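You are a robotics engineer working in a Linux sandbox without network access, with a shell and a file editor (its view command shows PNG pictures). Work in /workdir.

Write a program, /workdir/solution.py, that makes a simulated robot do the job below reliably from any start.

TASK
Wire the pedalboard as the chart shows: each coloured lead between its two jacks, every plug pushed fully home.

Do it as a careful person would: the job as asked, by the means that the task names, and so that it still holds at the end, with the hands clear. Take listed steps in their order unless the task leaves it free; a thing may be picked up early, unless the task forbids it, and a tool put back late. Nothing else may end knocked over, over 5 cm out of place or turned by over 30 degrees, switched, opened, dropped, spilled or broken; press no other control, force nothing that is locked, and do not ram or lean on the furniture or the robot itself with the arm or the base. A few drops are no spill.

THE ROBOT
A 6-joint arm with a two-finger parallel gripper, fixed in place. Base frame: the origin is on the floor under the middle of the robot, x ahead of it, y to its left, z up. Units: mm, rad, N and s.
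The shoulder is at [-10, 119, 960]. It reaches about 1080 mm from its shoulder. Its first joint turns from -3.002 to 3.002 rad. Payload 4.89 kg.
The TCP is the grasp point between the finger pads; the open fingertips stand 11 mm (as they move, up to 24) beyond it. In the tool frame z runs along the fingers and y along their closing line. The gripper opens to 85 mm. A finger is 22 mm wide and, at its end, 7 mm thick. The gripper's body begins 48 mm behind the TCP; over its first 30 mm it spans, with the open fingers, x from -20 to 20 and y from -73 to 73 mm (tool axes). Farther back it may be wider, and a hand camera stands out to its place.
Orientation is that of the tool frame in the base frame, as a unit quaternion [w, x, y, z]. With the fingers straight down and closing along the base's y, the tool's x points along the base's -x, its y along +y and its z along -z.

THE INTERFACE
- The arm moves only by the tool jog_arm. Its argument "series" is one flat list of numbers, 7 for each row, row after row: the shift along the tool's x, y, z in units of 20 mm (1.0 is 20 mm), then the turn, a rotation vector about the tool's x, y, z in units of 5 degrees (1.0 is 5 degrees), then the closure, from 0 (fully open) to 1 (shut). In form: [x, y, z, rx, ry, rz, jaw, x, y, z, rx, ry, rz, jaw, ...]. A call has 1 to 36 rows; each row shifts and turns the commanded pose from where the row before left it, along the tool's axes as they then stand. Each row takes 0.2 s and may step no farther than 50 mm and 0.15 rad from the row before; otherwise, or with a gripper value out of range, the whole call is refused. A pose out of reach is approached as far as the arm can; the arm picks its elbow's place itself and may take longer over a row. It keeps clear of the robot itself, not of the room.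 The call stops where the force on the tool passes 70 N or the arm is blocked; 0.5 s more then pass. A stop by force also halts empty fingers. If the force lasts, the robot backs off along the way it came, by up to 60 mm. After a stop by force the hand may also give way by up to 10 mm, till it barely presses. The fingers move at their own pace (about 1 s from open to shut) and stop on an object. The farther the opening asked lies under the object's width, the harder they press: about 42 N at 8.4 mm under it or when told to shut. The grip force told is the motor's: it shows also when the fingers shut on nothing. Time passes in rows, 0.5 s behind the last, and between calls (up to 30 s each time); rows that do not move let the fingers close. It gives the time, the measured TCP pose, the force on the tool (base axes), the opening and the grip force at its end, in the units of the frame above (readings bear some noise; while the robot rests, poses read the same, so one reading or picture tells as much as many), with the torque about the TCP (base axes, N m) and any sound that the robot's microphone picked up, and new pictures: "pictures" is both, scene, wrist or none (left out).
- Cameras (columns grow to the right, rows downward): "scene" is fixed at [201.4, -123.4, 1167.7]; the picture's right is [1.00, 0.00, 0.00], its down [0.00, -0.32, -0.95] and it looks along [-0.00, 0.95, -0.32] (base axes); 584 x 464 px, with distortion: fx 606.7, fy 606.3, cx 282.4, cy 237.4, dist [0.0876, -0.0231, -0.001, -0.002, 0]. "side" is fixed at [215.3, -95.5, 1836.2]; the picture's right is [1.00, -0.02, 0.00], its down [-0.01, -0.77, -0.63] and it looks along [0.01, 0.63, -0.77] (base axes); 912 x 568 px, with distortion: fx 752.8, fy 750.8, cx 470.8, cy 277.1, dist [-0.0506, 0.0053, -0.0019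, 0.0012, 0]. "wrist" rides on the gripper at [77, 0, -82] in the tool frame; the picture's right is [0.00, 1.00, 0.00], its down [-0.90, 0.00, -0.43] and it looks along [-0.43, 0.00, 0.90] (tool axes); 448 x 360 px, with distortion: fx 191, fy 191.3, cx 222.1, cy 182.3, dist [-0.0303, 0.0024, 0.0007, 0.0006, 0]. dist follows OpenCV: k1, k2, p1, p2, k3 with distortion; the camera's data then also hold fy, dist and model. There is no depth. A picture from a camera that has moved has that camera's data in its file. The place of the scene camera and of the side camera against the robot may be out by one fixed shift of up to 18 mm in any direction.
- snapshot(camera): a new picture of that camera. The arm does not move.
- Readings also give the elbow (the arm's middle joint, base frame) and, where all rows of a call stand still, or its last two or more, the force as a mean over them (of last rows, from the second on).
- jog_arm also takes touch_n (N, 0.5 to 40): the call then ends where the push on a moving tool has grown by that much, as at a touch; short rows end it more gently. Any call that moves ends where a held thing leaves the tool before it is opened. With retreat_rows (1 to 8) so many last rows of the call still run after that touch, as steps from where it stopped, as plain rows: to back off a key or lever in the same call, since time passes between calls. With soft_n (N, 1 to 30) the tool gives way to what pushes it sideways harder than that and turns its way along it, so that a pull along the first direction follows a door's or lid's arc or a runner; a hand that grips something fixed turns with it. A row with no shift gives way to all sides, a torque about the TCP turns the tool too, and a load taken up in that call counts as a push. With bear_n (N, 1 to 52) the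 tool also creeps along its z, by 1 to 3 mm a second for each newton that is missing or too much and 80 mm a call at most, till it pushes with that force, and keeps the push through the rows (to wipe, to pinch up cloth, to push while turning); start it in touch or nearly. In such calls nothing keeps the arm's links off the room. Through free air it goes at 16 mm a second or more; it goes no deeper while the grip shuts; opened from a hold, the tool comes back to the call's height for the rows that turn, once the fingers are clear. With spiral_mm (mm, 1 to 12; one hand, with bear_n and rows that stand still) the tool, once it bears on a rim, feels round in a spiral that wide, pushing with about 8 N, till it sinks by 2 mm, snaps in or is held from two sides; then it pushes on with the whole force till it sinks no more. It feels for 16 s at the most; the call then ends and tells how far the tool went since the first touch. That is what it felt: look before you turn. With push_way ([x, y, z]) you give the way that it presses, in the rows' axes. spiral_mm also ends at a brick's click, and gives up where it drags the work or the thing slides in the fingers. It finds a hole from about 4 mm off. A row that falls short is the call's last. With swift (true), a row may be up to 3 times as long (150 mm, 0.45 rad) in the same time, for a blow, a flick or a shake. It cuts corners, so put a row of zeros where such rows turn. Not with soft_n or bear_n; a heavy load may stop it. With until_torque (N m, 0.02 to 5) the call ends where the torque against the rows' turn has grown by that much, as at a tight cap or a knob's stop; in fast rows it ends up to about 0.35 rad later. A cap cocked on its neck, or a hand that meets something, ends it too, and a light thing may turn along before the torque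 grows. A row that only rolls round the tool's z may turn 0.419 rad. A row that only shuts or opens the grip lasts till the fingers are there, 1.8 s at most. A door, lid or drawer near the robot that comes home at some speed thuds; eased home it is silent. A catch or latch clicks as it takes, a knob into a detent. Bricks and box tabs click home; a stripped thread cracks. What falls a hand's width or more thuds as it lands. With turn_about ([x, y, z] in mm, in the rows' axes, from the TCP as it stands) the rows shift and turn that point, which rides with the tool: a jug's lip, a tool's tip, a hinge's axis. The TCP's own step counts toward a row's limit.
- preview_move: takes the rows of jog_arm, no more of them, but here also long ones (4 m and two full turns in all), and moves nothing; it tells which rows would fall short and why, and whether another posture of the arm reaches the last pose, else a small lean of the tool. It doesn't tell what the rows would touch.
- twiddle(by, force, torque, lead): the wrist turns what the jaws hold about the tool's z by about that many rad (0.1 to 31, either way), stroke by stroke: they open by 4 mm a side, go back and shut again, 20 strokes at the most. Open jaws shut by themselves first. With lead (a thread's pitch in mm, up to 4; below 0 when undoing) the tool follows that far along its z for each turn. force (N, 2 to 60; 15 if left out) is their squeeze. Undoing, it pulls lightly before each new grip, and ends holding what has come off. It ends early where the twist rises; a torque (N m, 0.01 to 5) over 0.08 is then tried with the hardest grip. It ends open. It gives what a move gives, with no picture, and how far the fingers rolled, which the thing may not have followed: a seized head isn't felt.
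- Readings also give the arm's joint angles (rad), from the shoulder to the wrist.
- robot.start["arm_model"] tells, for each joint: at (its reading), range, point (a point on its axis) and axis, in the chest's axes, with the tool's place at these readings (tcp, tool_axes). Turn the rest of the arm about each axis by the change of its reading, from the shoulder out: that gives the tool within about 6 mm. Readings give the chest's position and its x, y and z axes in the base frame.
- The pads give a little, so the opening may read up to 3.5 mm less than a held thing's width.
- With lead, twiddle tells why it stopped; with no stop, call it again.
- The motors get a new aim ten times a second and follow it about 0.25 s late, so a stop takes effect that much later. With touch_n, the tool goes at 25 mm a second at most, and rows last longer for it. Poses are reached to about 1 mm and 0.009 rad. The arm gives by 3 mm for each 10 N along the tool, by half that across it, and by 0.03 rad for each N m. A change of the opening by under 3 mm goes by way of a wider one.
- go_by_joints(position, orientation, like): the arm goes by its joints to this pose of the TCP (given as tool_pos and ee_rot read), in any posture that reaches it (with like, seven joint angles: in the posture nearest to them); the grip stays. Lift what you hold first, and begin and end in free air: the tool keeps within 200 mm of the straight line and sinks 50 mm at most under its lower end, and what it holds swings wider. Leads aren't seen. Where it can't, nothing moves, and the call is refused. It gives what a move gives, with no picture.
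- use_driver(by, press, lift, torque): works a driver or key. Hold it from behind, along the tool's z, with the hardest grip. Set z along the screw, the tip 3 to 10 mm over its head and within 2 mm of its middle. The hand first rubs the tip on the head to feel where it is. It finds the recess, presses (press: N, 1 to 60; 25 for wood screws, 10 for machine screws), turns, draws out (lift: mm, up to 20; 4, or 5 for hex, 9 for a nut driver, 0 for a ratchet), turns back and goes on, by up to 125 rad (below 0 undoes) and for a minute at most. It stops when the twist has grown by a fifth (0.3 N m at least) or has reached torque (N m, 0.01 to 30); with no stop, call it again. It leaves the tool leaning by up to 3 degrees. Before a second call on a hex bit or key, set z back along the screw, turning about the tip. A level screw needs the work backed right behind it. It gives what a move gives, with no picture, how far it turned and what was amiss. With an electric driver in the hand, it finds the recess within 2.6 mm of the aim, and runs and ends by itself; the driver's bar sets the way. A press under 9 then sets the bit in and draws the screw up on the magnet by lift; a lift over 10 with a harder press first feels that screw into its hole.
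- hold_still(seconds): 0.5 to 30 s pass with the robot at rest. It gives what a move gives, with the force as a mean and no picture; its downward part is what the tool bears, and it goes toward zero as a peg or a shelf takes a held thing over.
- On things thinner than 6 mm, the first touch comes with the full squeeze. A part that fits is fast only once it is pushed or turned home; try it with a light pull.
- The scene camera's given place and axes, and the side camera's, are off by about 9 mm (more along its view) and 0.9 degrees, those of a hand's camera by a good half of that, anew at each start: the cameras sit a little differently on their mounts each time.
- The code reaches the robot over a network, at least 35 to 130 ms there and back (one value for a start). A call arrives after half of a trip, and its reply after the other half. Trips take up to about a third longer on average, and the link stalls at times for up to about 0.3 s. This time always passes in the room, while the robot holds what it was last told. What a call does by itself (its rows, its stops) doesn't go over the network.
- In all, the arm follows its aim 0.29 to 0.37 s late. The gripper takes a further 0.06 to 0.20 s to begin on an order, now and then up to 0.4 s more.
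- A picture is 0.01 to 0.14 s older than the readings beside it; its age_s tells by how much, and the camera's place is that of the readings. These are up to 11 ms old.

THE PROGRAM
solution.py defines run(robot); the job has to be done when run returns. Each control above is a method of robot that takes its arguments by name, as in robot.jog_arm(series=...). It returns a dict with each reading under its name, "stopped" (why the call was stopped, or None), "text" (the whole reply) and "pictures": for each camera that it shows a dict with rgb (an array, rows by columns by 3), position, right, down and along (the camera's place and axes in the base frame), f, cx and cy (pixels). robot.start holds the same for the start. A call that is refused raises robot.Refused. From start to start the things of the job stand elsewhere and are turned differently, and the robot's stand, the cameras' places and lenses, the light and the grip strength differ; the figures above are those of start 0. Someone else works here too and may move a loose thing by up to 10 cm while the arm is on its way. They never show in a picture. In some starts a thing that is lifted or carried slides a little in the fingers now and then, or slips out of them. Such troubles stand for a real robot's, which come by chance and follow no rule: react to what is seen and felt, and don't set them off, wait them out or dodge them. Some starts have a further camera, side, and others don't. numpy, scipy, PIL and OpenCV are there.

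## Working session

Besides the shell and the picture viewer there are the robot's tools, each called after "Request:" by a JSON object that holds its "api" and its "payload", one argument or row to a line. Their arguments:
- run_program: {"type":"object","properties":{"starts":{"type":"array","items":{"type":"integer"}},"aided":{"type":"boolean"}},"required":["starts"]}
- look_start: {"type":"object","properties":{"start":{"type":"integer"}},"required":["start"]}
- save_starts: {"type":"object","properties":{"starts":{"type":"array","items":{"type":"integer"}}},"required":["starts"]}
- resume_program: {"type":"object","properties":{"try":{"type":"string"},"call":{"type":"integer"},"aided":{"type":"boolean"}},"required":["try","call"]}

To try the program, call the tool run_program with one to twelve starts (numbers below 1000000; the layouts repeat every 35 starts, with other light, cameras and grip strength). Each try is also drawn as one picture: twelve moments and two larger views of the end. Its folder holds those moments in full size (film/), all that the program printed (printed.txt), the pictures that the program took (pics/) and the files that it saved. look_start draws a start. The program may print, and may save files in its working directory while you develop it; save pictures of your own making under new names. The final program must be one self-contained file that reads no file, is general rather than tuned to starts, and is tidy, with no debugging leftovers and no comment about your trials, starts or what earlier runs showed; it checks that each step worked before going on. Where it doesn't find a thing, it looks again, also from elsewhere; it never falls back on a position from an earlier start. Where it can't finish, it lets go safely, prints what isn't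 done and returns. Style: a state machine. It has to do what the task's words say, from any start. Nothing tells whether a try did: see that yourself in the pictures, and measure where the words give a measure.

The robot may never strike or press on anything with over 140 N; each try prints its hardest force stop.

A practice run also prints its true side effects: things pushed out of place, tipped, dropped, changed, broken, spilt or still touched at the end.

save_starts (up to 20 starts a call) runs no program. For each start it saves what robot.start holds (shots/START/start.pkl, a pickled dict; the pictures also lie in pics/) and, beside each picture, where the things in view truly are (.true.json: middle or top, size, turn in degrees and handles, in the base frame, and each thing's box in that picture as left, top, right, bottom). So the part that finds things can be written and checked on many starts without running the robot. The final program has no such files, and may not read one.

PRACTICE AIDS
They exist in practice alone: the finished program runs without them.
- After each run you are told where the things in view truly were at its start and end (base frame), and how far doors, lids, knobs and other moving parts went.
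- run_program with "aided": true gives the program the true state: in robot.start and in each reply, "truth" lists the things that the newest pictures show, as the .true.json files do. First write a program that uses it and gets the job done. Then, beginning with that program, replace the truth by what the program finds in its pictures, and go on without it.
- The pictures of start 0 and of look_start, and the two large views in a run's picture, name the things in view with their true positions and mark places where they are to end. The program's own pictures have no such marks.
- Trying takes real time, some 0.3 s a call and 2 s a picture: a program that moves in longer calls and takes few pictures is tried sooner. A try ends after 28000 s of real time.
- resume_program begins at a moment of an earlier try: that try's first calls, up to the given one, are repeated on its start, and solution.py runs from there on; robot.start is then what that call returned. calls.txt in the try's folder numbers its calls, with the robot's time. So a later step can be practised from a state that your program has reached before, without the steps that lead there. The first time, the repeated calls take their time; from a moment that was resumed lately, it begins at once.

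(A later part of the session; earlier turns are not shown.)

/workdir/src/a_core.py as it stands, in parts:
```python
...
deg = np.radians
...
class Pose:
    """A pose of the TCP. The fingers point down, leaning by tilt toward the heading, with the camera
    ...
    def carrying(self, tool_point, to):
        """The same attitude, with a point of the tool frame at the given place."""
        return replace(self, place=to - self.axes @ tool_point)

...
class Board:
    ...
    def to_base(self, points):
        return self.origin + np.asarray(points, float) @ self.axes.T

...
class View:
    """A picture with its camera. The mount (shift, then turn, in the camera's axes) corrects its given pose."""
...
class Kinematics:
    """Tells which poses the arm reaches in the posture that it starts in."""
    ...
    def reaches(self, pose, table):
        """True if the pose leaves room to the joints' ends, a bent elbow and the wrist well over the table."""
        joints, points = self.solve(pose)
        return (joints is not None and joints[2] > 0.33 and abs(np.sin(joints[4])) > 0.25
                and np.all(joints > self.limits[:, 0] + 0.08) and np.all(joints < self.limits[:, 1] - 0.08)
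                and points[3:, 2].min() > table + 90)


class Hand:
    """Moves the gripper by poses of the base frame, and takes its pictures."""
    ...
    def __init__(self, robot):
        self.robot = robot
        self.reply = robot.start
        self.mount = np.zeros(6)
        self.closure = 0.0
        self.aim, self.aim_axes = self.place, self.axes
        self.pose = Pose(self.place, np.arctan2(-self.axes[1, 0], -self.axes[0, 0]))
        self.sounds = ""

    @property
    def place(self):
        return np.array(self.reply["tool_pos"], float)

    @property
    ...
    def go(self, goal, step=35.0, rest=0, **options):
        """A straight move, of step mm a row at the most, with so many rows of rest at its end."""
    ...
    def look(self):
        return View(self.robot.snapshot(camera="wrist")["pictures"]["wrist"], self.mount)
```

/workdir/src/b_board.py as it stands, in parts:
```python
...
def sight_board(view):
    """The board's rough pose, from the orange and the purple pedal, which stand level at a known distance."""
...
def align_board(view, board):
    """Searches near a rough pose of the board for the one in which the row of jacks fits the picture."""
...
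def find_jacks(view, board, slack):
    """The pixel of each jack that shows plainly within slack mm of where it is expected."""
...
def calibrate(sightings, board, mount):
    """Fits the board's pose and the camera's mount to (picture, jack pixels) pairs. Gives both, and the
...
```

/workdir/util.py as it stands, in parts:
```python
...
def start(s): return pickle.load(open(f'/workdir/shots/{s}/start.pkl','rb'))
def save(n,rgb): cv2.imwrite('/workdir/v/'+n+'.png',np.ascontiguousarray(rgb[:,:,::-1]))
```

```bash
cd /workdir && cat src/b_board.py && cat src/x1.py && cat src/dev.py && cat util.py
```

```text
# ---------------------------------------------------------------------------------------------- finding the board

def largest_blob(mask):
    """The middle of the mask's largest patch, or None."""
    mask = cv2.morphologyEx(mask.astype(np.uint8), cv2.MORPH_OPEN, np.ones((3, 3)))
    mask = cv2.morphologyEx(mask, cv2.MORPH_CLOSE, np.ones((5, 5)))
    outlines = cv2.findContours(mask, cv2.RETR_EXTERNAL, cv2.CHAIN_APPROX_SIMPLE)[0]
    if not outlines:
        return None
    moments = cv2.moments(cv2.convexHull(max(outlines, key=cv2.contourArea)))
    return np.array([moments["m10"], moments["m01"]]) / moments["m00"] if moments["m00"] > 250 else None


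def sight_board(view):
    """The board's rough pose, from the orange and the purple pedal, which stand level at a known distance."""
    hue, saturation, value = cv2.split(cv2.cvtColor(cv2.GaussianBlur(view.rgb, (0, 0), 1), cv2.COLOR_RGB2HSV))
    pixels = [largest_blob((hue >= 7) & (hue <= 16) & (saturation > 195) & (value > 60)),
              largest_blob((hue >= 125) & (hue <= 162) & (saturation > 90) & (value > 25))]
    if pixels[0] is None or pixels[1] is None:
        return None
    rays = view.rays(pixels)
    if rays[:, 2].max() > -0.1:
        return None
    rays /= -rays[:, 2:]
    span = rays[1] - rays[0]
    pedals = view.place + rays * np.ptp(PEDAL_MIDDLES[:, 0]) / np.linalg.norm(span)
    yaw = np.arctan2(span[1], span[0])
    return Board(pedals.mean(0) - turn(UP * yaw) @ PEDAL_MIDDLES.mean(0), yaw)


def ring_scores(view, board, make, middle, half_width, half_height, step):
    """How much each point of a stretch of the devices' front looks like a jack: a dark hole in a pale ring."""
    reach = make.ring - 0.7
    spot = np.linalg.norm(grid(np.zeros(3), np.eye(3)[0], np.eye(3)[1], reach, reach, step), axis=-1)
    pattern = np.clip((spot - make.pin_radius - 0.3) / 1.6 + 0.5, 0, 1).astype(np.float32)
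    inside = (spot <= reach).astype(np.float32)
    pattern = (pattern - np.average(pattern, weights=inside)) * inside
    pale = view.rgb.min(axis=2).astype(np.float32)
    rim = len(spot) // 2 * step
    front = view.sample(pale, grid(board.to_base(middle), board.axes[:, 0], UP, half_width + rim,
                                   half_height + rim, step), smooth=cv2.INTER_CUBIC)
    match, total, squares = (cv2.matchTemplate(image, kernel, cv2.TM_CCORR) for image, kernel in
                             ((front, pattern), (front, inside), (front * front, inside)))
    spread = np.maximum(squares - total * total / inside.sum(), 0) + 9 * inside.sum()
    return match / np.sqrt(spread * (pattern ** 2).sum())


def align_board(view, board):
    """Searches near a rough pose of the board for the one in which the row of jacks fits the picture."""
    best, found = 0.0, None
    for swing in deg(np.arange(-6, 6.1, 2)):
        for depth in np.arange(-30, 31, 6.0):
            trial = Board(board.to_base([0, depth, 0]), board.yaw + swing)
            scores = {make: np.maximum(ring_scores(view, trial, make, [60, 0, 0], 270, 45, 1.0), 0) ** 2
                      for make in (PATCH, POWER)}
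            scores = {make: cv2.dilate(score, np.ones((3, 3))) for make, score in scores.items()}
            total = sum(scores[make][:, round(x) + 170:round(x) + 251] for x, make in JACKS.values())
            row, column = np.unravel_index(total.argmax(), total.shape)
            if total.max() > best:
                best, found = total.max(), Board(trial.to_base([column - 40, 0, row - 45]), trial.yaw)
    return found if best > 3.0 else None


def find_jacks(view, board, slack):
    """The pixel of each jack that shows plainly within slack mm of where it is expected."""
    step, found = 0.25, {}
    for name, (x, make) in JACKS.items():
        scores = ring_scores(view, board, make, [x, 0, 0], slack, slack, step)
        row, column = np.unravel_index(scores.argmax(), scores.shape)
        if scores.max() < 0.8 or min(row, column) == 0 or max(row, column) == len(scores) - 1:
            continue
        offset = [(i + (line[0] - line[2]) / (2 * (line[0] - 2 * line[1] + line[2]))) * step - slack
                  for i, line in ((column, scores[row, column - 1:column + 2]), (row, scores[row - 1:row + 2, column]))]
        found[name] = view.project(board.to_base([x + offset[0], 0, offset[1]]))
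    return found


def calibrate(sightings, board, mount):
    """Fits the board's pose and the camera's mount to (picture, jack pixels) pairs. Gives both, and the
    usual misfit in pixels."""
    def misfits(x):
        trial = Board(x[:3], x[3])
        return np.concatenate([(View(picture, x[4:]).project([trial.jack(name) for name in jacks])
                                - list(jacks.values())).ravel() for picture, jacks in sightings if jacks])

    def residuals(x):
        return np.r_[misfits(x) / 0.25, x[4:7] / 6.0, x[7:] / deg(0.7)]

    x = least_squares(residuals, np.r_[board.origin, board.yaw, mount], loss="soft_l1",
                      x_scale=[1, 1, 1, 0.005, 1, 1, 1, 0.005, 0.005, 0.005]).x
    return Board(x[:3], x[3]), x[4:], np.median(np.abs(misfits(x)))


STATIONS=[(0,-75,85,0,30),(-110,-60,55,0,32),(30,-55,45,0,38),(150,-70,60,0,35),(120,-90,55,-30,35),(-20,-80,55,35,35),(0,-90,110,0,0),
          (40,-130,70,-150,-42),(120,-130,40,-180,-45),(-70,-135,45,-180,-45),(20,-140,60,-205,-42),(30,-150,70,-180,-25)]
def survey(robot):
    hand=Hand(robot); kin=Kinematics(robot.start)
    board=sight_board(View(robot.start['pictures']['scene']))
    print('scene',board)
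    z=max(hand.place[2],board.origin[2]+230)
    p=board.to_base([0,-110,0]);p[2]=z
    hand.go(Pose(p,board.heading,deg(10)),rest=2)
    v=hand.look(); board=sight_board(v); print('wrist',board)
    S=[]
    for i,(x,y,z,h,t) in enumerate(STATIONS):
        pose=Pose(board.to_base([x,y,z]),board.heading+deg(h),deg(t))
        if not kin.reaches(pose,board.table): print('skip',i); continue
        hand.go(pose,rest=2); v=hand.look()
        if not S: board=align_board(v,board); print('aligned',board)
        j=find_jacks(v,board,7.0); S.append((v.picture,j))
        board,hand.mount,mis=calibrate(S,board,hand.mount)
        print(i,len(j),board.origin.round(2),np.degrees(board.yaw).round(2),hand.mount[:3].round(2),np.degrees(hand.mount[3:]).round(2),round(mis,2),(hand.place-pose.place).round(1))
    return hand,kin,board
def run(robot):
    hand,kin,board=survey(robot)
    th=deg(28)
    def over():
        robot.tag='over'
        hand.closure=0
        hand.go(Pose(board.to_base([40,-130,130]),board.heading,deg(5)),rest=2); hand.look()
    over()
    for col in CHART:
      for k in (0,1):
        T=[t for t in robot.snapshot(camera='scene')['truth'] if t['name']==col+' plug' and t['centre'][2]<770]
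        if not T: print('none',col);continue
        t=min(T,key=lambda t:board.from_base(t['centre'])[0]); m=MAKES[col]
        h=board.heading+wrap(2*(deg(t['yaw']+90)-board.heading))/2; f=level(h)
        print(col,k,board.from_base(t['centre']).round(),np.degrees(h-board.heading).round(),t['tilt'],t['centre'][2])
        front=np.array(t['centre'])+f*(3 if m is PATCH else 13); front[2]=board.table
        g=Pose(front,h,th).carrying(np.array([11,0,24.]),front-f*21.5+UP*0.7)
        if not kin.reaches(g,board.table): print('unreachable');continue
        robot.tag='above';hand.closure=1-(2*m.radius+11)/85
        hand.go(g.shifted(UP*70-f*20),rest=2); hand.look()
        robot.tag='near';hand.go(g.shifted(UP*18),rest=2); hand.look()
        robot.tag='down';ok=hand.go(g,step=2,touch_n=3,rest=1); hand.look(); print(' down',ok,(hand.place-g.place).round(1))
        robot.tag='shut';hand.grip(0); hand.look(); print(' shut',hand.opening,hand.reply['grip_force'],hand.force)
        tip=hand.axes.T@(front+f*m.pin+UP*m.radius-hand.place); tip[1]=0
        robot.tag='lift';hand.shift(UP*55,step=15,rest=2); hand.look()
        d=level(board.heading); j=board.jack(CHART[col][k])
        for roll in (0,-10,-20):
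            P=Pose(j,board.heading,th,deg(roll)).carrying(tip,j)
            if kin.reaches(P.shifted(d*m.pin),board.table): break
        robot.tag='pre';hand.go(P.shifted(UP*15-d*20),step=20); hand.go(P.shifted(-d*4),step=10,rest=2); hand.look()
        for _ in range(4):
            e=board.axes.T@(j-hand.place-hand.axes@tip); e[1]=0; print('  err',e.round(1))
            if np.abs(e).max()<0.4: break
            hand.shift(board.axes@e)
        robot.tag='in';hand.sounds=''
        ok=hand.shift(d*(m.pin+8),step=1.2,touch_n=14); 
        print(' in',ok,board.axes.T@(hand.place+hand.axes@tip-j),hand.force,hand.sounds); hand.look()
        robot.tag='off';hand.grip(2*m.radius+9)
        hand.shift(UP*50-d*20,step=15)
        over()


# ------------------------------------------------------------------ development wrapper
import pickle as _pickle, time as _time, traceback as _tb
class _Rec:
    def __init__(s, robot):
        s._r = robot; s.start = robot.start; s.Refused = robot.Refused; s.log = [('start', {}, robot.start, None)]; s.tag = None
    def __getattr__(s, name):
        f = getattr(s._r, name)
        def g(**kw):
            r = f(**kw); s.log.append((name, kw, r, s.tag)); return r
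        return g
_run = run
def run(robot):
    rec = _Rec(robot)
    try: _run(rec)
    except Exception: print(_tb.format_exc())
    _pickle.dump(rec.log, open('log.pkl', 'wb'))
import numpy as np, cv2, pickle, json
def project(cam,P):
    P=np.asarray(P,float); d=P-np.asarray(cam['position'])
    z=d@np.asarray(cam['along']); x=d@np.asarray(cam['right'])/z; y=d@np.asarray(cam['down'])/z
    k1,k2,p1,p2,k3=cam['dist']; r2=x*x+y*y; s=1+k1*r2+k2*r2*r2+k3*r2**3
    xd=x*s+2*p1*x*y+p2*(r2+2*x*x); yd=y*s+p1*(r2+2*y*y)+2*p2*x*y
    return np.stack([cam['f']*xd+cam['cx'],cam['fy']*yd+cam['cy']],-1)
def warp(cam,o,ex,ey,w,h,s,interp=cv2.INTER_CUBIC):
    u,v=np.meshgrid(np.arange(w)*s,np.arange(h)*s)
    P=np.asarray(o)+u[...,None]*np.asarray(ex)+v[...,None]*np.asarray(ey)
    m=project(cam,P).astype(np.float32)
    return cv2.remap(cam['rgb'],m[...,0],m[...,1],interp)
def start(s): return pickle.load(open(f'/workdir/shots/{s}/start.pkl','rb'))
def save(n,rgb): cv2.imwrite('/workdir/v/'+n+'.png',np.ascontiguousarray(rgb[:,:,::-1]))
```

```bash
cd /workdir && python -c "
import pickle
L=pickle.load(open('runs/006_start0/log.pkl','rb'))
print(len(L))
for i,(m,kw,r,t) in enumerate(L[:70]):
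    print(i,m,t,list(r.get('pictures',{}).keys()), round(r['time'],1))
print(L[40][2]['text'])
print(L[28][2].keys())
import json
for t in L[28][2].get('truth',[]): print(t)
print({k:v for k,v in L[28][2]['pictures']['wrist'].items() if k!='rgb'})
" | cut -c1-400; cat runs/006_start0/printed.txt | tail -80
```

```text
212
0 start None ['scene', 'wrist', 'side'] 0.0
1 jog_arm None [] 5.5
scene Board(origin=array([ 86.3277106 , 759.7553673 , 788.02559252]), yaw=np.float64(0.8423669627919903))
wrist Board(origin=array([ 90.71610851, 741.70337268, 785.99064896]), yaw=np.float64(0.8210875688213931))
aligned Board(origin=array([ 95.10743267, 737.61481889, 788.99064896]), yaw=np.float64(0.7861809837815065))
0 10 [ 94.03 739.85 787.68] 45.47 [-0.  0.  0.] [-0.    0.07  0.1 ] 0.03 [-0.7  0.  -0.4]
1 7 [ 94.78 740.26 787.16] 45.28 [-0.12  0.19  0.04] [ 0.2  -0.1   0.22] 0.03 [-0.4 -1.7  0.6]
2 10 [ 96.19 738.92 779.29] 45.02 [ 0.64 -5.77  2.89] [ 0.63 -0.32  0.38] 0.02 [-1.1 -0.9  0.2]
3 8 [ 93.69 737.5  778.68] 44.96 [ 3.56 -6.98  3.91] [ 0.29 -0.35  0.41] 0.07 [-0.3  0.2 -0.8]
4 7 [ 92.44 736.36 779.22] 44.95 [ 5.29 -6.37  3.75] [ 0.32 -0.36  0.41] 0.07 [-0.2 -1.9  0.3]
5 7 [ 92.01 736.01 779.25] 44.97 [ 5.82 -6.42  3.77] [ 0.3  -0.35  0.4 ] 0.06 [ 0.8 -0.   0.1]
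6 7 [ 91.92 736.01 782.18] 44.98 [ 5.82 -3.59  2.33] [ 0.38 -0.33  0.39] 0.08 [-0.5 -1.  -0.5]
7 9 [ 92.13 736.17 781.97] 44.96 [ 5.61 -3.69  2.38] [ 0.41 -0.35  0.4 ] 0.08 [ 0.4 -0.6 -0.3]
8 9 [ 92.11 736.17 781.97] 44.96 [ 5.72 -3.58  2.36] [ 0.44 -0.37  0.41] 0.08 [-0.4 -1.5 -0.6]
9 9 [ 92.09 736.15 781.89] 44.98 [ 5.74 -3.7   2.43] [ 0.42 -0.36  0.39] 0.08 [-2.4 -1.   2.1]
10 10 [ 92.05 736.18 781.85] 44.99 [ 5.76 -3.82  2.48] [ 0.39 -0.37  0.39] 0.09 [0.9 0.4 1. ]
11 10 [ 92.09 736.13 781.93] 44.98 [ 5.81 -3.66  2.39] [ 0.43 -0.38  0.39] 0.08 [ 0.1 -1.  -0.2]
yellow 0 [-11. -67. -37.] -1.0 90 745.0
 down True [-0.6 -1.  -0.3]
 shut 10.9 41.6 [ 0.1 -0.7  0.3]
  err [1.8 0.  0.8]
  err [-0.7  0.  -0.1]
  err [ 0.3  0.  -0.2]
 in True [ 0.23925067 10.40832162  0.03368638] [  8.2 -10.3   1.9] heard: snap
yellow 1 [ 34. -69. -36.] -49.0 90 746.0
 down True [-1.8 -0.4 -0.6]
 shut 10.8 41.7 [ 0.6 -0.7  3.2]
  err [ 0.8  0.  -0.8]
  err [0.6 0.  0.3]
  err [0.6 0.  0.2]
  err [-0.7  0.   0.3]
 in False [ 0.54378762 10.28131575 -0.63355597] [-0.8 -0.4 -0.9] heard: snap
white 0 [126. -50. -37.] 9.0 90 745.0
 down True [-1.7  0.3  0.1]
 shut 10.9 41.8 [ 1.2  0.5 -0.3]
  err [0.4 0.  0.7]
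  err [ 0.4  0.  -0.2]
  err [-1.   0.   0.8]
  err [ 0.4  0.  -0.2]
 in True [ 0.43639653 10.88750238 -0.28855342] [ 8.5 -9.4 -2.1] heard: snap
white 1 [171. -49. -36.] -36.0 90 746.0
 down True [-2.2  0.7 -0.7]
 shut 10.8 42.4 [0.3 0.3 3.2]
  err [-0.6  0.   0.8]
  err [-0.4  0.  -0.1]
 in False [ 0.20452081 10.71583253 -0.21593121] [ 1.4 -1.4  0. ] heard: snap
blue 0 [242. -92. -35.] 10.0 90 747.0
 down True [-1.6  1.3 -0.6]
 shut 13.9 41.7 [-0.5  0.   3.7]
  err [0.6 0.  0.6]
  err [-0.2  0.  -0.5]
  err [-0.2  0.   0.9]
  err [-0.3  0.  -0.1]
 in True [ 0.31609497 30.62716057 -0.42454366] [ 7.5 -8.8 -0.4] heard: snap
blue 1 [304. -78. -35.] -48.0 90 747.0
 down False [-2.1  1.1 -0.7]
 shut 14.1 41.8 [ 0.4 -0.1  0.1]
  err [0.  0.  0.5]
  err [0.  0.  0.4]
 in True [ 0.53770728 28.8829527  -0.08906821] [ 5.5 -7.   1.9] 
red 0 [-155.  -93.  -35.] -14.0 90 747.0
 down True [-0.9 -0.5 -0.6]
 shut 13.8 42.2 [-0.9  0.6  0.6]
  err [-0.7  0.   1.6]
  err [ 0.6  0.  -0.6]
  err [ 0.6  0.  -0.5]
  err [-0.7  0.   0.6]
 in False [ 0.80538804 22.60233706 -0.8318752 ] [-2.5  3.6  0.9] 
red 1 [-68. -30. -35.] 19.0 90 747.0
 down False [ 4.4  0.8 21.1]
 shut 0.2 34.2 [0.1 0.3 0.6]
  err [0.5 0.  0.1]
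  err [0.5 0.  0. ]
  err [0.5 0.  0. ]
  err [-1.   0.   0.3]
 in True [-1.01183722 33.18096455 -1.22900659] [ 0.  -0.4 -0.8] Traceback (most recent call last):
  File "<string>", line 6, in <module>
    print(i,m,t,list(r.get('pictures',{}).keys()), round(r['time'],1))
                                                         ~^^^^^^^^
KeyError: 'time'
```

View /workdir/start0/pics/000_side.png

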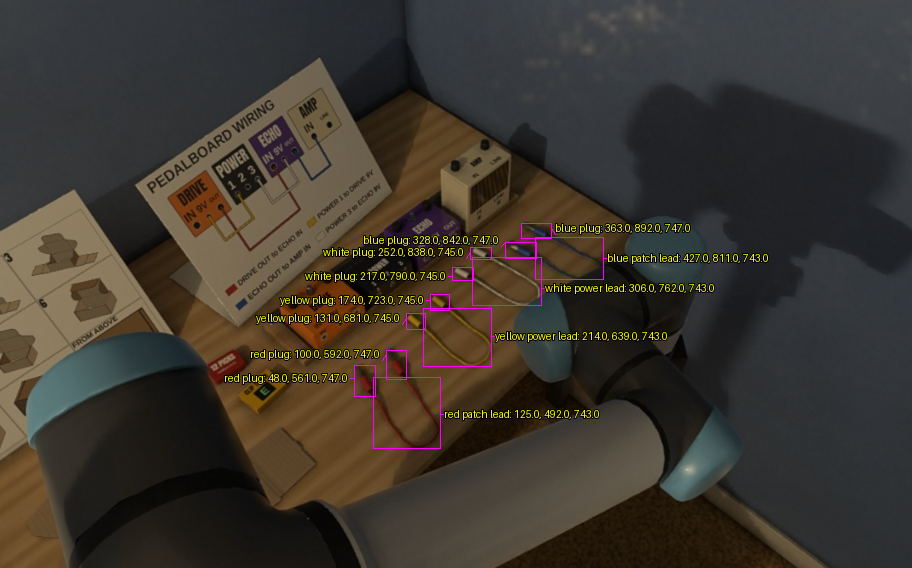

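```bash
cd /workdir && python -c "
import pickle, numpy as np, cv2
from util import *
L=pickle.load(open('runs/006_start0/log.pkl','rb'))
P=[(i,t,r) for i,(m,kw,r,t) in enumerate(L) if m=='snapshot' and 'wrist' in r['pictures']]
print([(i,t) for i,t,r in P])
print(L[P[14][0]-1][2]['text'])
print(P[14][2].keys())
for t in P[13][2].get('truth',[]): print(t)
print({k:v for k,v in P[14][2]['pictures']['wrist'].items() if k!='rgb'})
ims=[r['pictures']['wrist']['rgb'] for i,t,r in P[13:25]]
M=np.vstack([np.hstack(ims[k:k+4]) for k in (0,4,8)])
save('a',np.clip(M*1.5,0,255).astype(np.uint8))
" | cut -c1-1500
```

```text
[(2, None), (4, None), (6, None), (8, None), (10, None), (12, None), (14, None), (16, None), (18, None), (20, None), (22, None), (24, None), (26, None), (28, 'over'), (31, 'above'), (33, 'near'), (35, 'down'), (37, 'shut'), (39, 'lift'), (42, 'pre'), (46, 'in'), (50, 'over'), (53, 'above'), (55, 'near'), (57, 'down'), (59, 'shut'), (61, 'lift'), (64, 'pre'), (70, 'in'), (74, 'over'), (77, 'above'), (79, 'near'), (81, 'down'), (83, 'shut'), (85, 'lift'), (88, 'pre'), (94, 'in'), (98, 'over'), (101, 'above'), (103, 'near'), (105, 'down'), (107, 'shut'), (109, 'lift'), (112, 'pre'), (115, 'in'), (119, 'over'), (122, 'above'), (124, 'near'), (126, 'down'), (128, 'shut'), (130, 'lift'), (133, 'pre'), (138, 'in'), (142, 'over'), (145, 'above'), (147, 'near'), (149, 'down'), (151, 'shut'), (153, 'lift'), (156, 'pre'), (159, 'in'), (163, 'over'), (166, 'above'), (168, 'near'), (170, 'down'), (172, 'shut'), (174, 'lift'), (177, 'pre'), (183, 'in'), (187, 'over'), (190, 'above'), (192, 'near'), (194, 'down'), (196, 'shut'), (198, 'lift'), (201, 'pre'), (207, 'in'), (211, 'over')]
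time: 52.7
tool_pos: [151.4, 658.2, 837.4]
ee_rot: [-0.093, 0.893, -0.379, -0.223]
wrist_force: [-0.4, -0.3, 0.2]
mean force: [-0.31, 0.35, 0.07]
torque: [0.04, 0.01, 0.01]
opening: 21.6
grip_force: 0.1
joint angles: [1.058, 0.546, 0.0, 1.847, 2.539, 1.103, -1.246]
elbow: [159.3, 195.3, 1321.9]
joints allow a turn about the tool's z of: [4.189, -1.745]
chest position: [0.1, -0.1, 960.0]
chest axes: [[1.0, 0.0, 0.0], [0.0, 1.0, 0.0], [0.0, 0.0, 1.0]]
dict_keys(['stopped', 'text', 'taken', 'truth', 'pictures'])
{'name': 'red patch lead', 'centre': [125.0, 492.0, 743.0], 'corners': [[171.0, 464.0, 742.0], [116.0, 565.0, 747.0], [64.0, 534.0, 747.0], [133.0, 440.0, 742.0]], 'top_z': 748.0}
{'name': 'red plug', 'centre': [48.0, 561.0, 747.0], 'size': [14.0, 14.0, 66.0], 'yaw': 31.0, 'tilt': 90, 'foot_top_z': [740.0, 754.0]}
{'name': 'red plug', 'centre': [100.0, 592.0, 747.0], 'size': [14.0, 14.0, 66.0], 'yaw': 31.0, 'tilt': 90, 'foot_top_z': [740.0, 754.0]}
{'name': 'blue patch lead', 'centre': [427.0, 811.0, 743.0], 'corners': [[455.0, 767.0, 742.0], [480.0, 804.0, 742.0], [388.0, 874.0, 747.0], [354.0, 825.0, 747.0]], 'top_z': 748.0}
{'name': 'blue plug', 'centre': [328.0, 842.0, 747.0], 'size': [14.0, 14.0, 66.0], 'yaw': 55.0, 'tilt': 90, 'foot_top_z': [740.0, 754.0]}
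{'name': 'blue plug', 'centre': [363.0, 892.0, 747.0], 'size': [14.0, 14.0, 66.0], 'yaw': 55.0, 'tilt': 90, 'foot_top_z': [740.0, 754.0]}
{'name': 'yellow power lead', 'centre': [214.0, 639.0, 743.0], 'corners': [[229.0, 589.0, 742.0], [262.0, 627.0, 742.0], [189.0, 708.0, 745.0], [145.0, 666.0, 745.0]], 'top_z': 746.0}
{'name': 'yellow plug', 'centre': [131.0, 681.0, 745.0], 'size': [11.0, 11.0, 46.0], 'yaw': 44.0, 'tilt': 90, 'foot_top_z': [740.0, 751.0]}
{'name': 'yellow plug', 'centre': [174.0, 723.0, 745.0], 'size': [11.0, 11.0, 46.0], 'yaw': 44.0, 'tilt': 90, 'foot_top_z': [740.0, 751.0]}
{'name': 'white power lead', 'centre': [306.0, 762.0, 743.0], 'corners': [[335.0, 717.0, 742.0], [357.0, 750.0, 742.0], [269.0, 826.0, 745.0], [234.0, 777.0, 745.0]], 'top_z': 746.0}
{'name': 'white plug', 'centre': [217.0, 790.0, 745.0], 'size': [11.0, 11.0, 46.0], 'yaw': 54.0, 'tilt': 90, 'foot_top_z': [740.0, 751.0]}
{'name': 'white plug', 'centre': [252.0, 838.0, 745.0], 'size': [11.0, 11.0, 46.0], 'yaw': 54.0, 'tilt': 90, 'foot_top_z': [740.0, 751.0]}
{'name': 'tuner box', 'centre': [-117.0, 542.0, 748.0], 'size': [64.0, 46.0, 17.0], 'yaw': 50.0, 'tilt': 0, 'foot_top_z': [740.0, 757.0]}
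{'name': 'wiring chart', 'centre': [-127.0, 902.0, 873.0], 'size': [420.0, 193.0, 265.0], 'yaw': 52.0, 'tilt': 0, 'foot_top_z': [740.0, 1005.0]}
{'name': 'brown mailer right inner wall', 'centre': [-74.0, 422.0, 741.0], 'handles': [[-56.0, 441.0, 741.0]], 'moves': 'turns', 'axis': [0.71, -0.71, 0.0], 'pivot': [-98.0, 399.0, 741.0], 'now': -0.0, 'shut_open': [90.0, 0.0]}
{'name': 'plectrum tin', 'centre': [-188.0, 591.0, 748.0], 'size': [59.0, 39.0, 16.0], 'yaw': 38.0, 'tilt': 0, 'foot_top_z': [740.0, 756.0]}
{'position': array([225.6, 581.2, 873.1]), 'right': array([-0.718 , -0.696 ,  0.0022]), 'down': array([-0.4114,  0.427 ,  0.8053]), 'along': array([-0.5613,  0.5773, -0.593 ]), 'f': 191.0, 'cx': 222.1, 'cy': 182.3, 'fy': 191.3, 'dist': array([-0.0303,  0.0024,  0.0007,  0.0006,  0.    ]), 'model': 'radial', 'age_s': 0.041}
```

View /workdir/v/a.png

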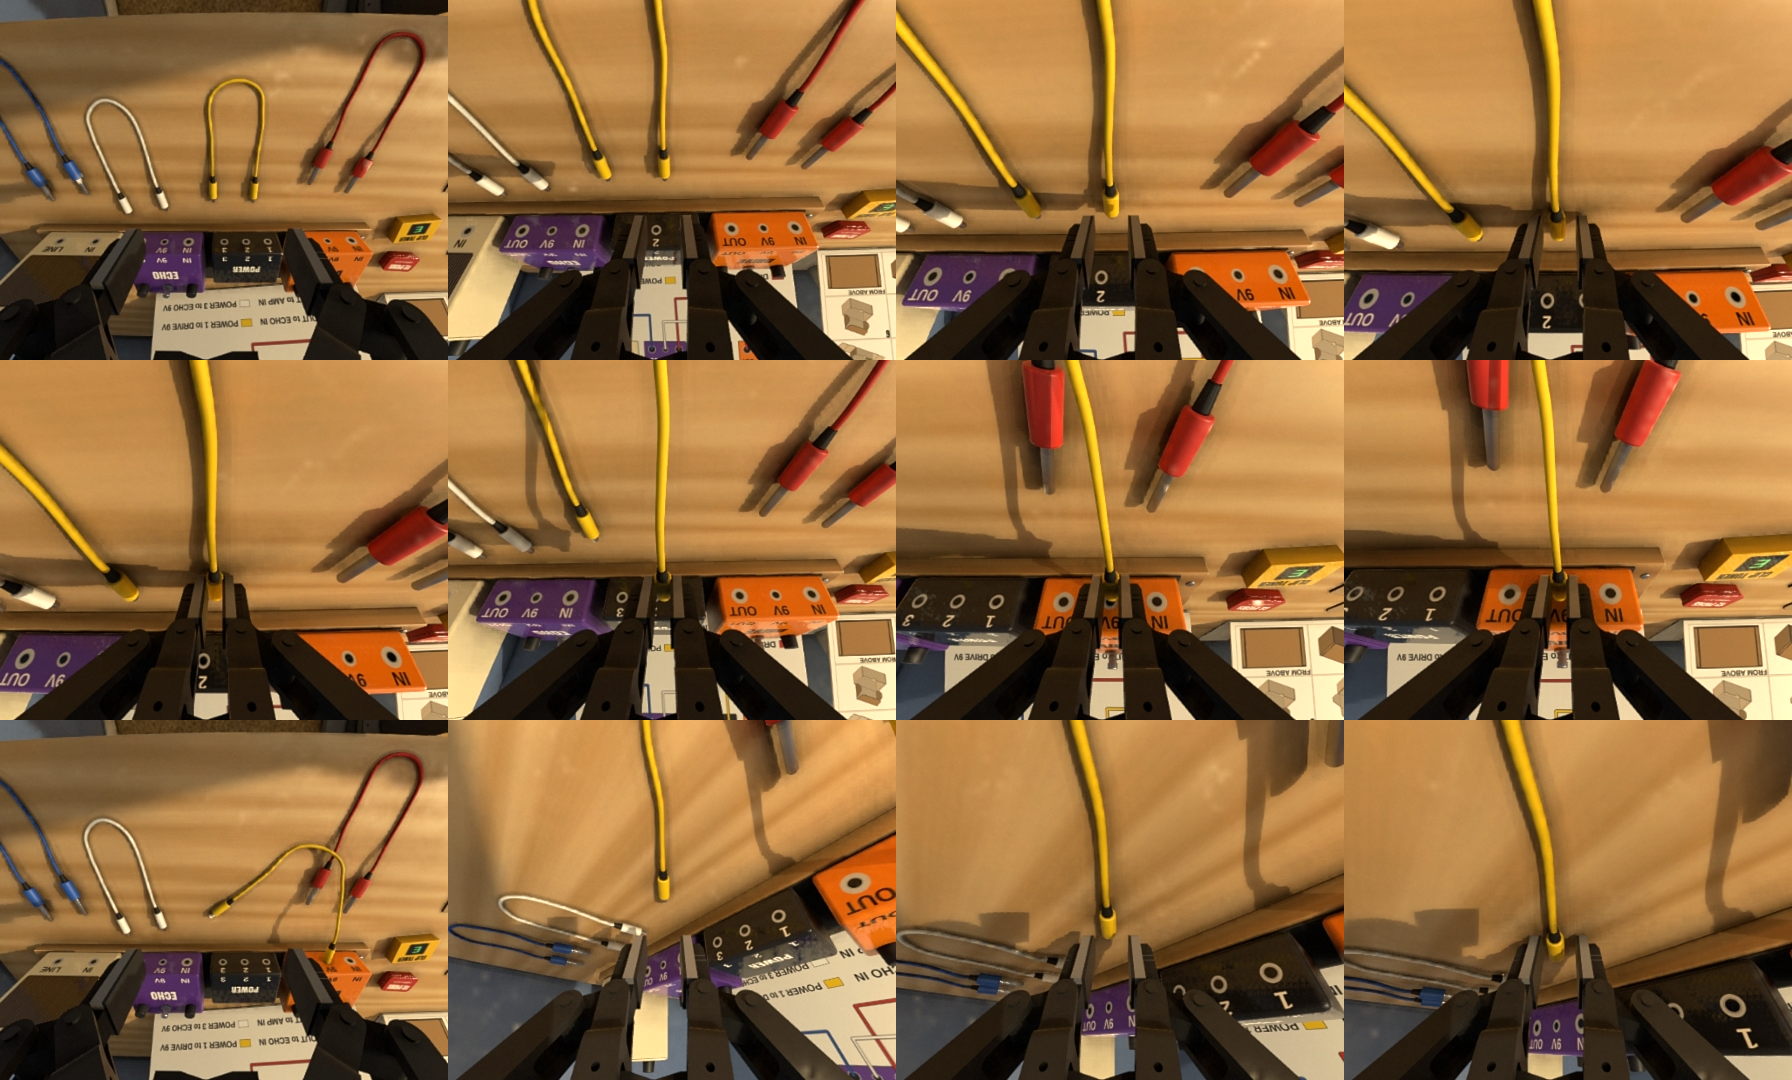

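```bash
cd /workdir && cat > lib.py <<'EOF'
import pickle, numpy as np, cv2, os
src=''.join(open('/workdir/src/'+f).read() for f in sorted(os.listdir('/workdir/src')) if f[0] in 'abcdefg' and f[1]=='_')
exec(compile(src,'solution','exec'),globals())
from util import save
np.set_printoptions(suppress=True,linewidth=160,precision=2)
def load(run): return pickle.load(open(f'/workdir/runs/{run}/log.pkl','rb'))
def pictures(L):
    """(index, tag, corrected picture, last reading, truth)"""
    p0=L[0][2]['pictures']['wrist']; ax=lambda p:np.column_stack([p['right'],p['down'],p['along']])
    off=ax(p0).T@(np.array(p0['position'])-L[0][2]['tool_pos']); out=[]; last=L[0][2]
    for i,(m,kw,r,t) in enumerate(L):
        if 'tool_pos' in r: last=r
        if m=='snapshot' and 'wrist' in r['pictures']:
            p=dict(r['pictures']['wrist']); p['position']=np.array(last['tool_pos'])+ax(p)@off
            out.append((i,t,p,last,r.get('truth')))
    return out
EOF
cat > t1.py <<'EOF'
from lib import *
for run,B in (('006_start0',Board(np.array([92.1,736.1,781.9]),deg(45))),('006_start5',Board(np.array([536.9,656.5,781.6]),0))):
    L=load(run); P=pictures(L)
    mount=np.r_[5.8,-3.7,2.4,deg([.43,-.38,.39])] if '0' in run[-1] else np.r_[-3.8,5.5,5.2,deg([.45,.04,.14])]
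    S=[(p,find_jacks(View(p,mount),B,5.0)) for i,t,p,l,tr in P[1:14]]
    for sub in (range(13),(0,2,4,5,6,8,9,12),(0,4,5,6,12),(0,4,5,6,8,12),(2,4,5,6,8,9),(0,1,2,3,4,5,6,12)):
        b,m,e=calibrate([S[k] for k in sub],B,np.zeros(6))
        print(run,list(sub),b.origin,np.degrees(b.yaw).round(2),m[:3],np.degrees(m[3:]),round(e,3))
EOF
python t1.py; ls runs/006_start0/film | head -20
```

```text
006_start0 [0, 1, 2, 3, 4, 5, 6, 7, 8, 9, 10, 11, 12] [ 91.97 736.87 782.07] 45.01 [ 6.39 -3.88  2.05] [ 0.35 -0.36  0.38] 0.092
006_start0 [0, 2, 4, 5, 6, 8, 9, 12] [ 91.96 736.82 782.07] 45.03 [ 6.27 -3.99  2.12] [ 0.34 -0.33  0.36] 0.09
006_start0 [0, 4, 5, 6, 12] [ 91.65 736.54 782.15] 45.11 [ 6.31 -4.13  2.09] [ 0.29 -0.24  0.29] 0.08
006_start0 [0, 4, 5, 6, 8, 12] [ 91.97 736.81 782.11] 45.04 [ 6.19 -4.07  2.03] [ 0.32 -0.3   0.34] 0.085
006_start0 [2, 4, 5, 6, 8, 9] [ 91.93 736.82 782.08] 45.02 [ 6.41 -3.72  2.15] [ 0.42 -0.37  0.36] 0.07
006_start0 [0, 1, 2, 3, 4, 5, 6, 12] [ 91.75 736.71 782.02] 45.05 [ 6.31 -3.95  2.1 ] [ 0.34 -0.28  0.35] 0.101
006_start5 [0, 1, 2, 3, 4, 5, 6, 7, 8, 9, 10, 11, 12] [536.04 655.74 781.96] -0.05 [-4.83  4.42  4.71] [0.38 0.06 0.17] 0.073
006_start5 [0, 2, 4, 5, 6, 8, 9, 12] [536.07 655.63 782.08] -0.09 [-4.78  4.76  4.53] [0.46 0.03 0.17] 0.071
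006_start5 [0, 4, 5, 6, 12] [535.39 655.68 782.25] 0.07 [-4.56  4.85  4.52] [0.43 0.13 0.06] 0.062
006_start5 [0, 4, 5, 6, 8, 12] [536.07 655.64 781.95] -0.03 [-4.99  4.57  4.6 ] [0.43 0.07 0.13] 0.069
006_start5 [2, 4, 5, 6, 8, 9] [536.08 655.65 782.05] -0.11 [-4.68  4.68  4.54] [ 0.43 -0.    0.18] 0.054
006_start5 [0, 1, 2, 3, 4, 5, 6, 12] [535.68 655.66 782.24] -0.01 [-4.61  4.78  4.51] [0.42 0.09 0.13] 0.084
00_0s.png
01_25s.png
02_43s.png
03_64s.png
04_83s.png
05_102s.png
06_122s.png
07_144s.png
08_171s.png
09_218s.png
10_252s.png
11_287s.png
```

```bash
cd /workdir && python - <<'EOF'
import re
s=open('src/a_core.py').read()
s=s.replace('''        self.sounds = ""

    @property
    def place''','''        self.sounds = ""
        camera = View(robot.start["pictures"]["wrist"])
        self.camera_offset = (camera.place - self.place) @ camera.axes

    @property
    def place''')
s=s.replace('''        return View(self.robot.snapshot(camera="wrist")["pictures"]["wrist"], self.mount)
''','''        """A picture of the hand's camera, whose place is reckoned from that of the TCP."""
        picture = self.robot.snapshot(camera="wrist")["pictures"]["wrist"]
        return View({**picture, "position": self.place + View(picture).axes @ self.camera_offset}, self.mount)
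''')
open('src/a_core.py','w').write(s)
EOF
cat > src/x2.py <<'EOF'
STATIONS=[(0,-75,85,0,30),(30,-55,45,0,38),(120,-90,55,-30,35),(-20,-80,55,35,35),(0,-90,110,0,0),(120,-130,40,-180,-45),(-70,-135,45,-180,-45),(0,-110,110,-90,0)]
SCAN=[(-190,-150,170,-5),(-80,-250,160,18),(30,-140,180,-5),(140,-250,160,18),(230,-180,160,8)]
def run(robot):
    hand=Hand(robot); kin=Kinematics(robot.start)
    board=sight_board(View(robot.start['pictures']['scene']))
    z=max(hand.place[2],board.origin[2]+230)
    p=board.to_base([0,-110,0]);p[2]=z
    hand.go(Pose(p,board.heading,deg(10)),rest=2)
    v=hand.look(); board=sight_board(v)
    S=[]; out=''
    for i,(x,y,z,h,t) in enumerate(STATIONS):
        pose=Pose(board.to_base([x,y,z]),board.heading+deg(h),deg(t))
        if not kin.reaches(pose,board.table): out+=' skip'; continue
        hand.go(pose,rest=2); v=hand.look()
        if not S: board=align_board(v,board)
        j=find_jacks(v,board,7.0); S.append((v.picture,j)); out+=' %d'%len(j)
        board,hand.mount,mis=calibrate(S,board,hand.mount)
    robot.tag='scan'
    for x,y,z,t in SCAN:
        for k in range(6):
            pose=Pose(board.origin,board.heading,deg(t+4*k)).carrying(np.array([77,0,-82.]),board.to_base([x-10*k,y-15*k,z-5*k]))
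            if kin.reaches(pose,board.table): break
        out+=' k%d'%k
        hand.go(pose,rest=2); hand.look()
    robot.log.append(('note',dict(board=(board.origin,board.yaw),mount=hand.mount),{},None))
    print(out,round(mis,2))
EOF
cat src/a_core.py src/b_board.py src/x2.py src/dev.py > solution.py
```

```text
(no output)
```

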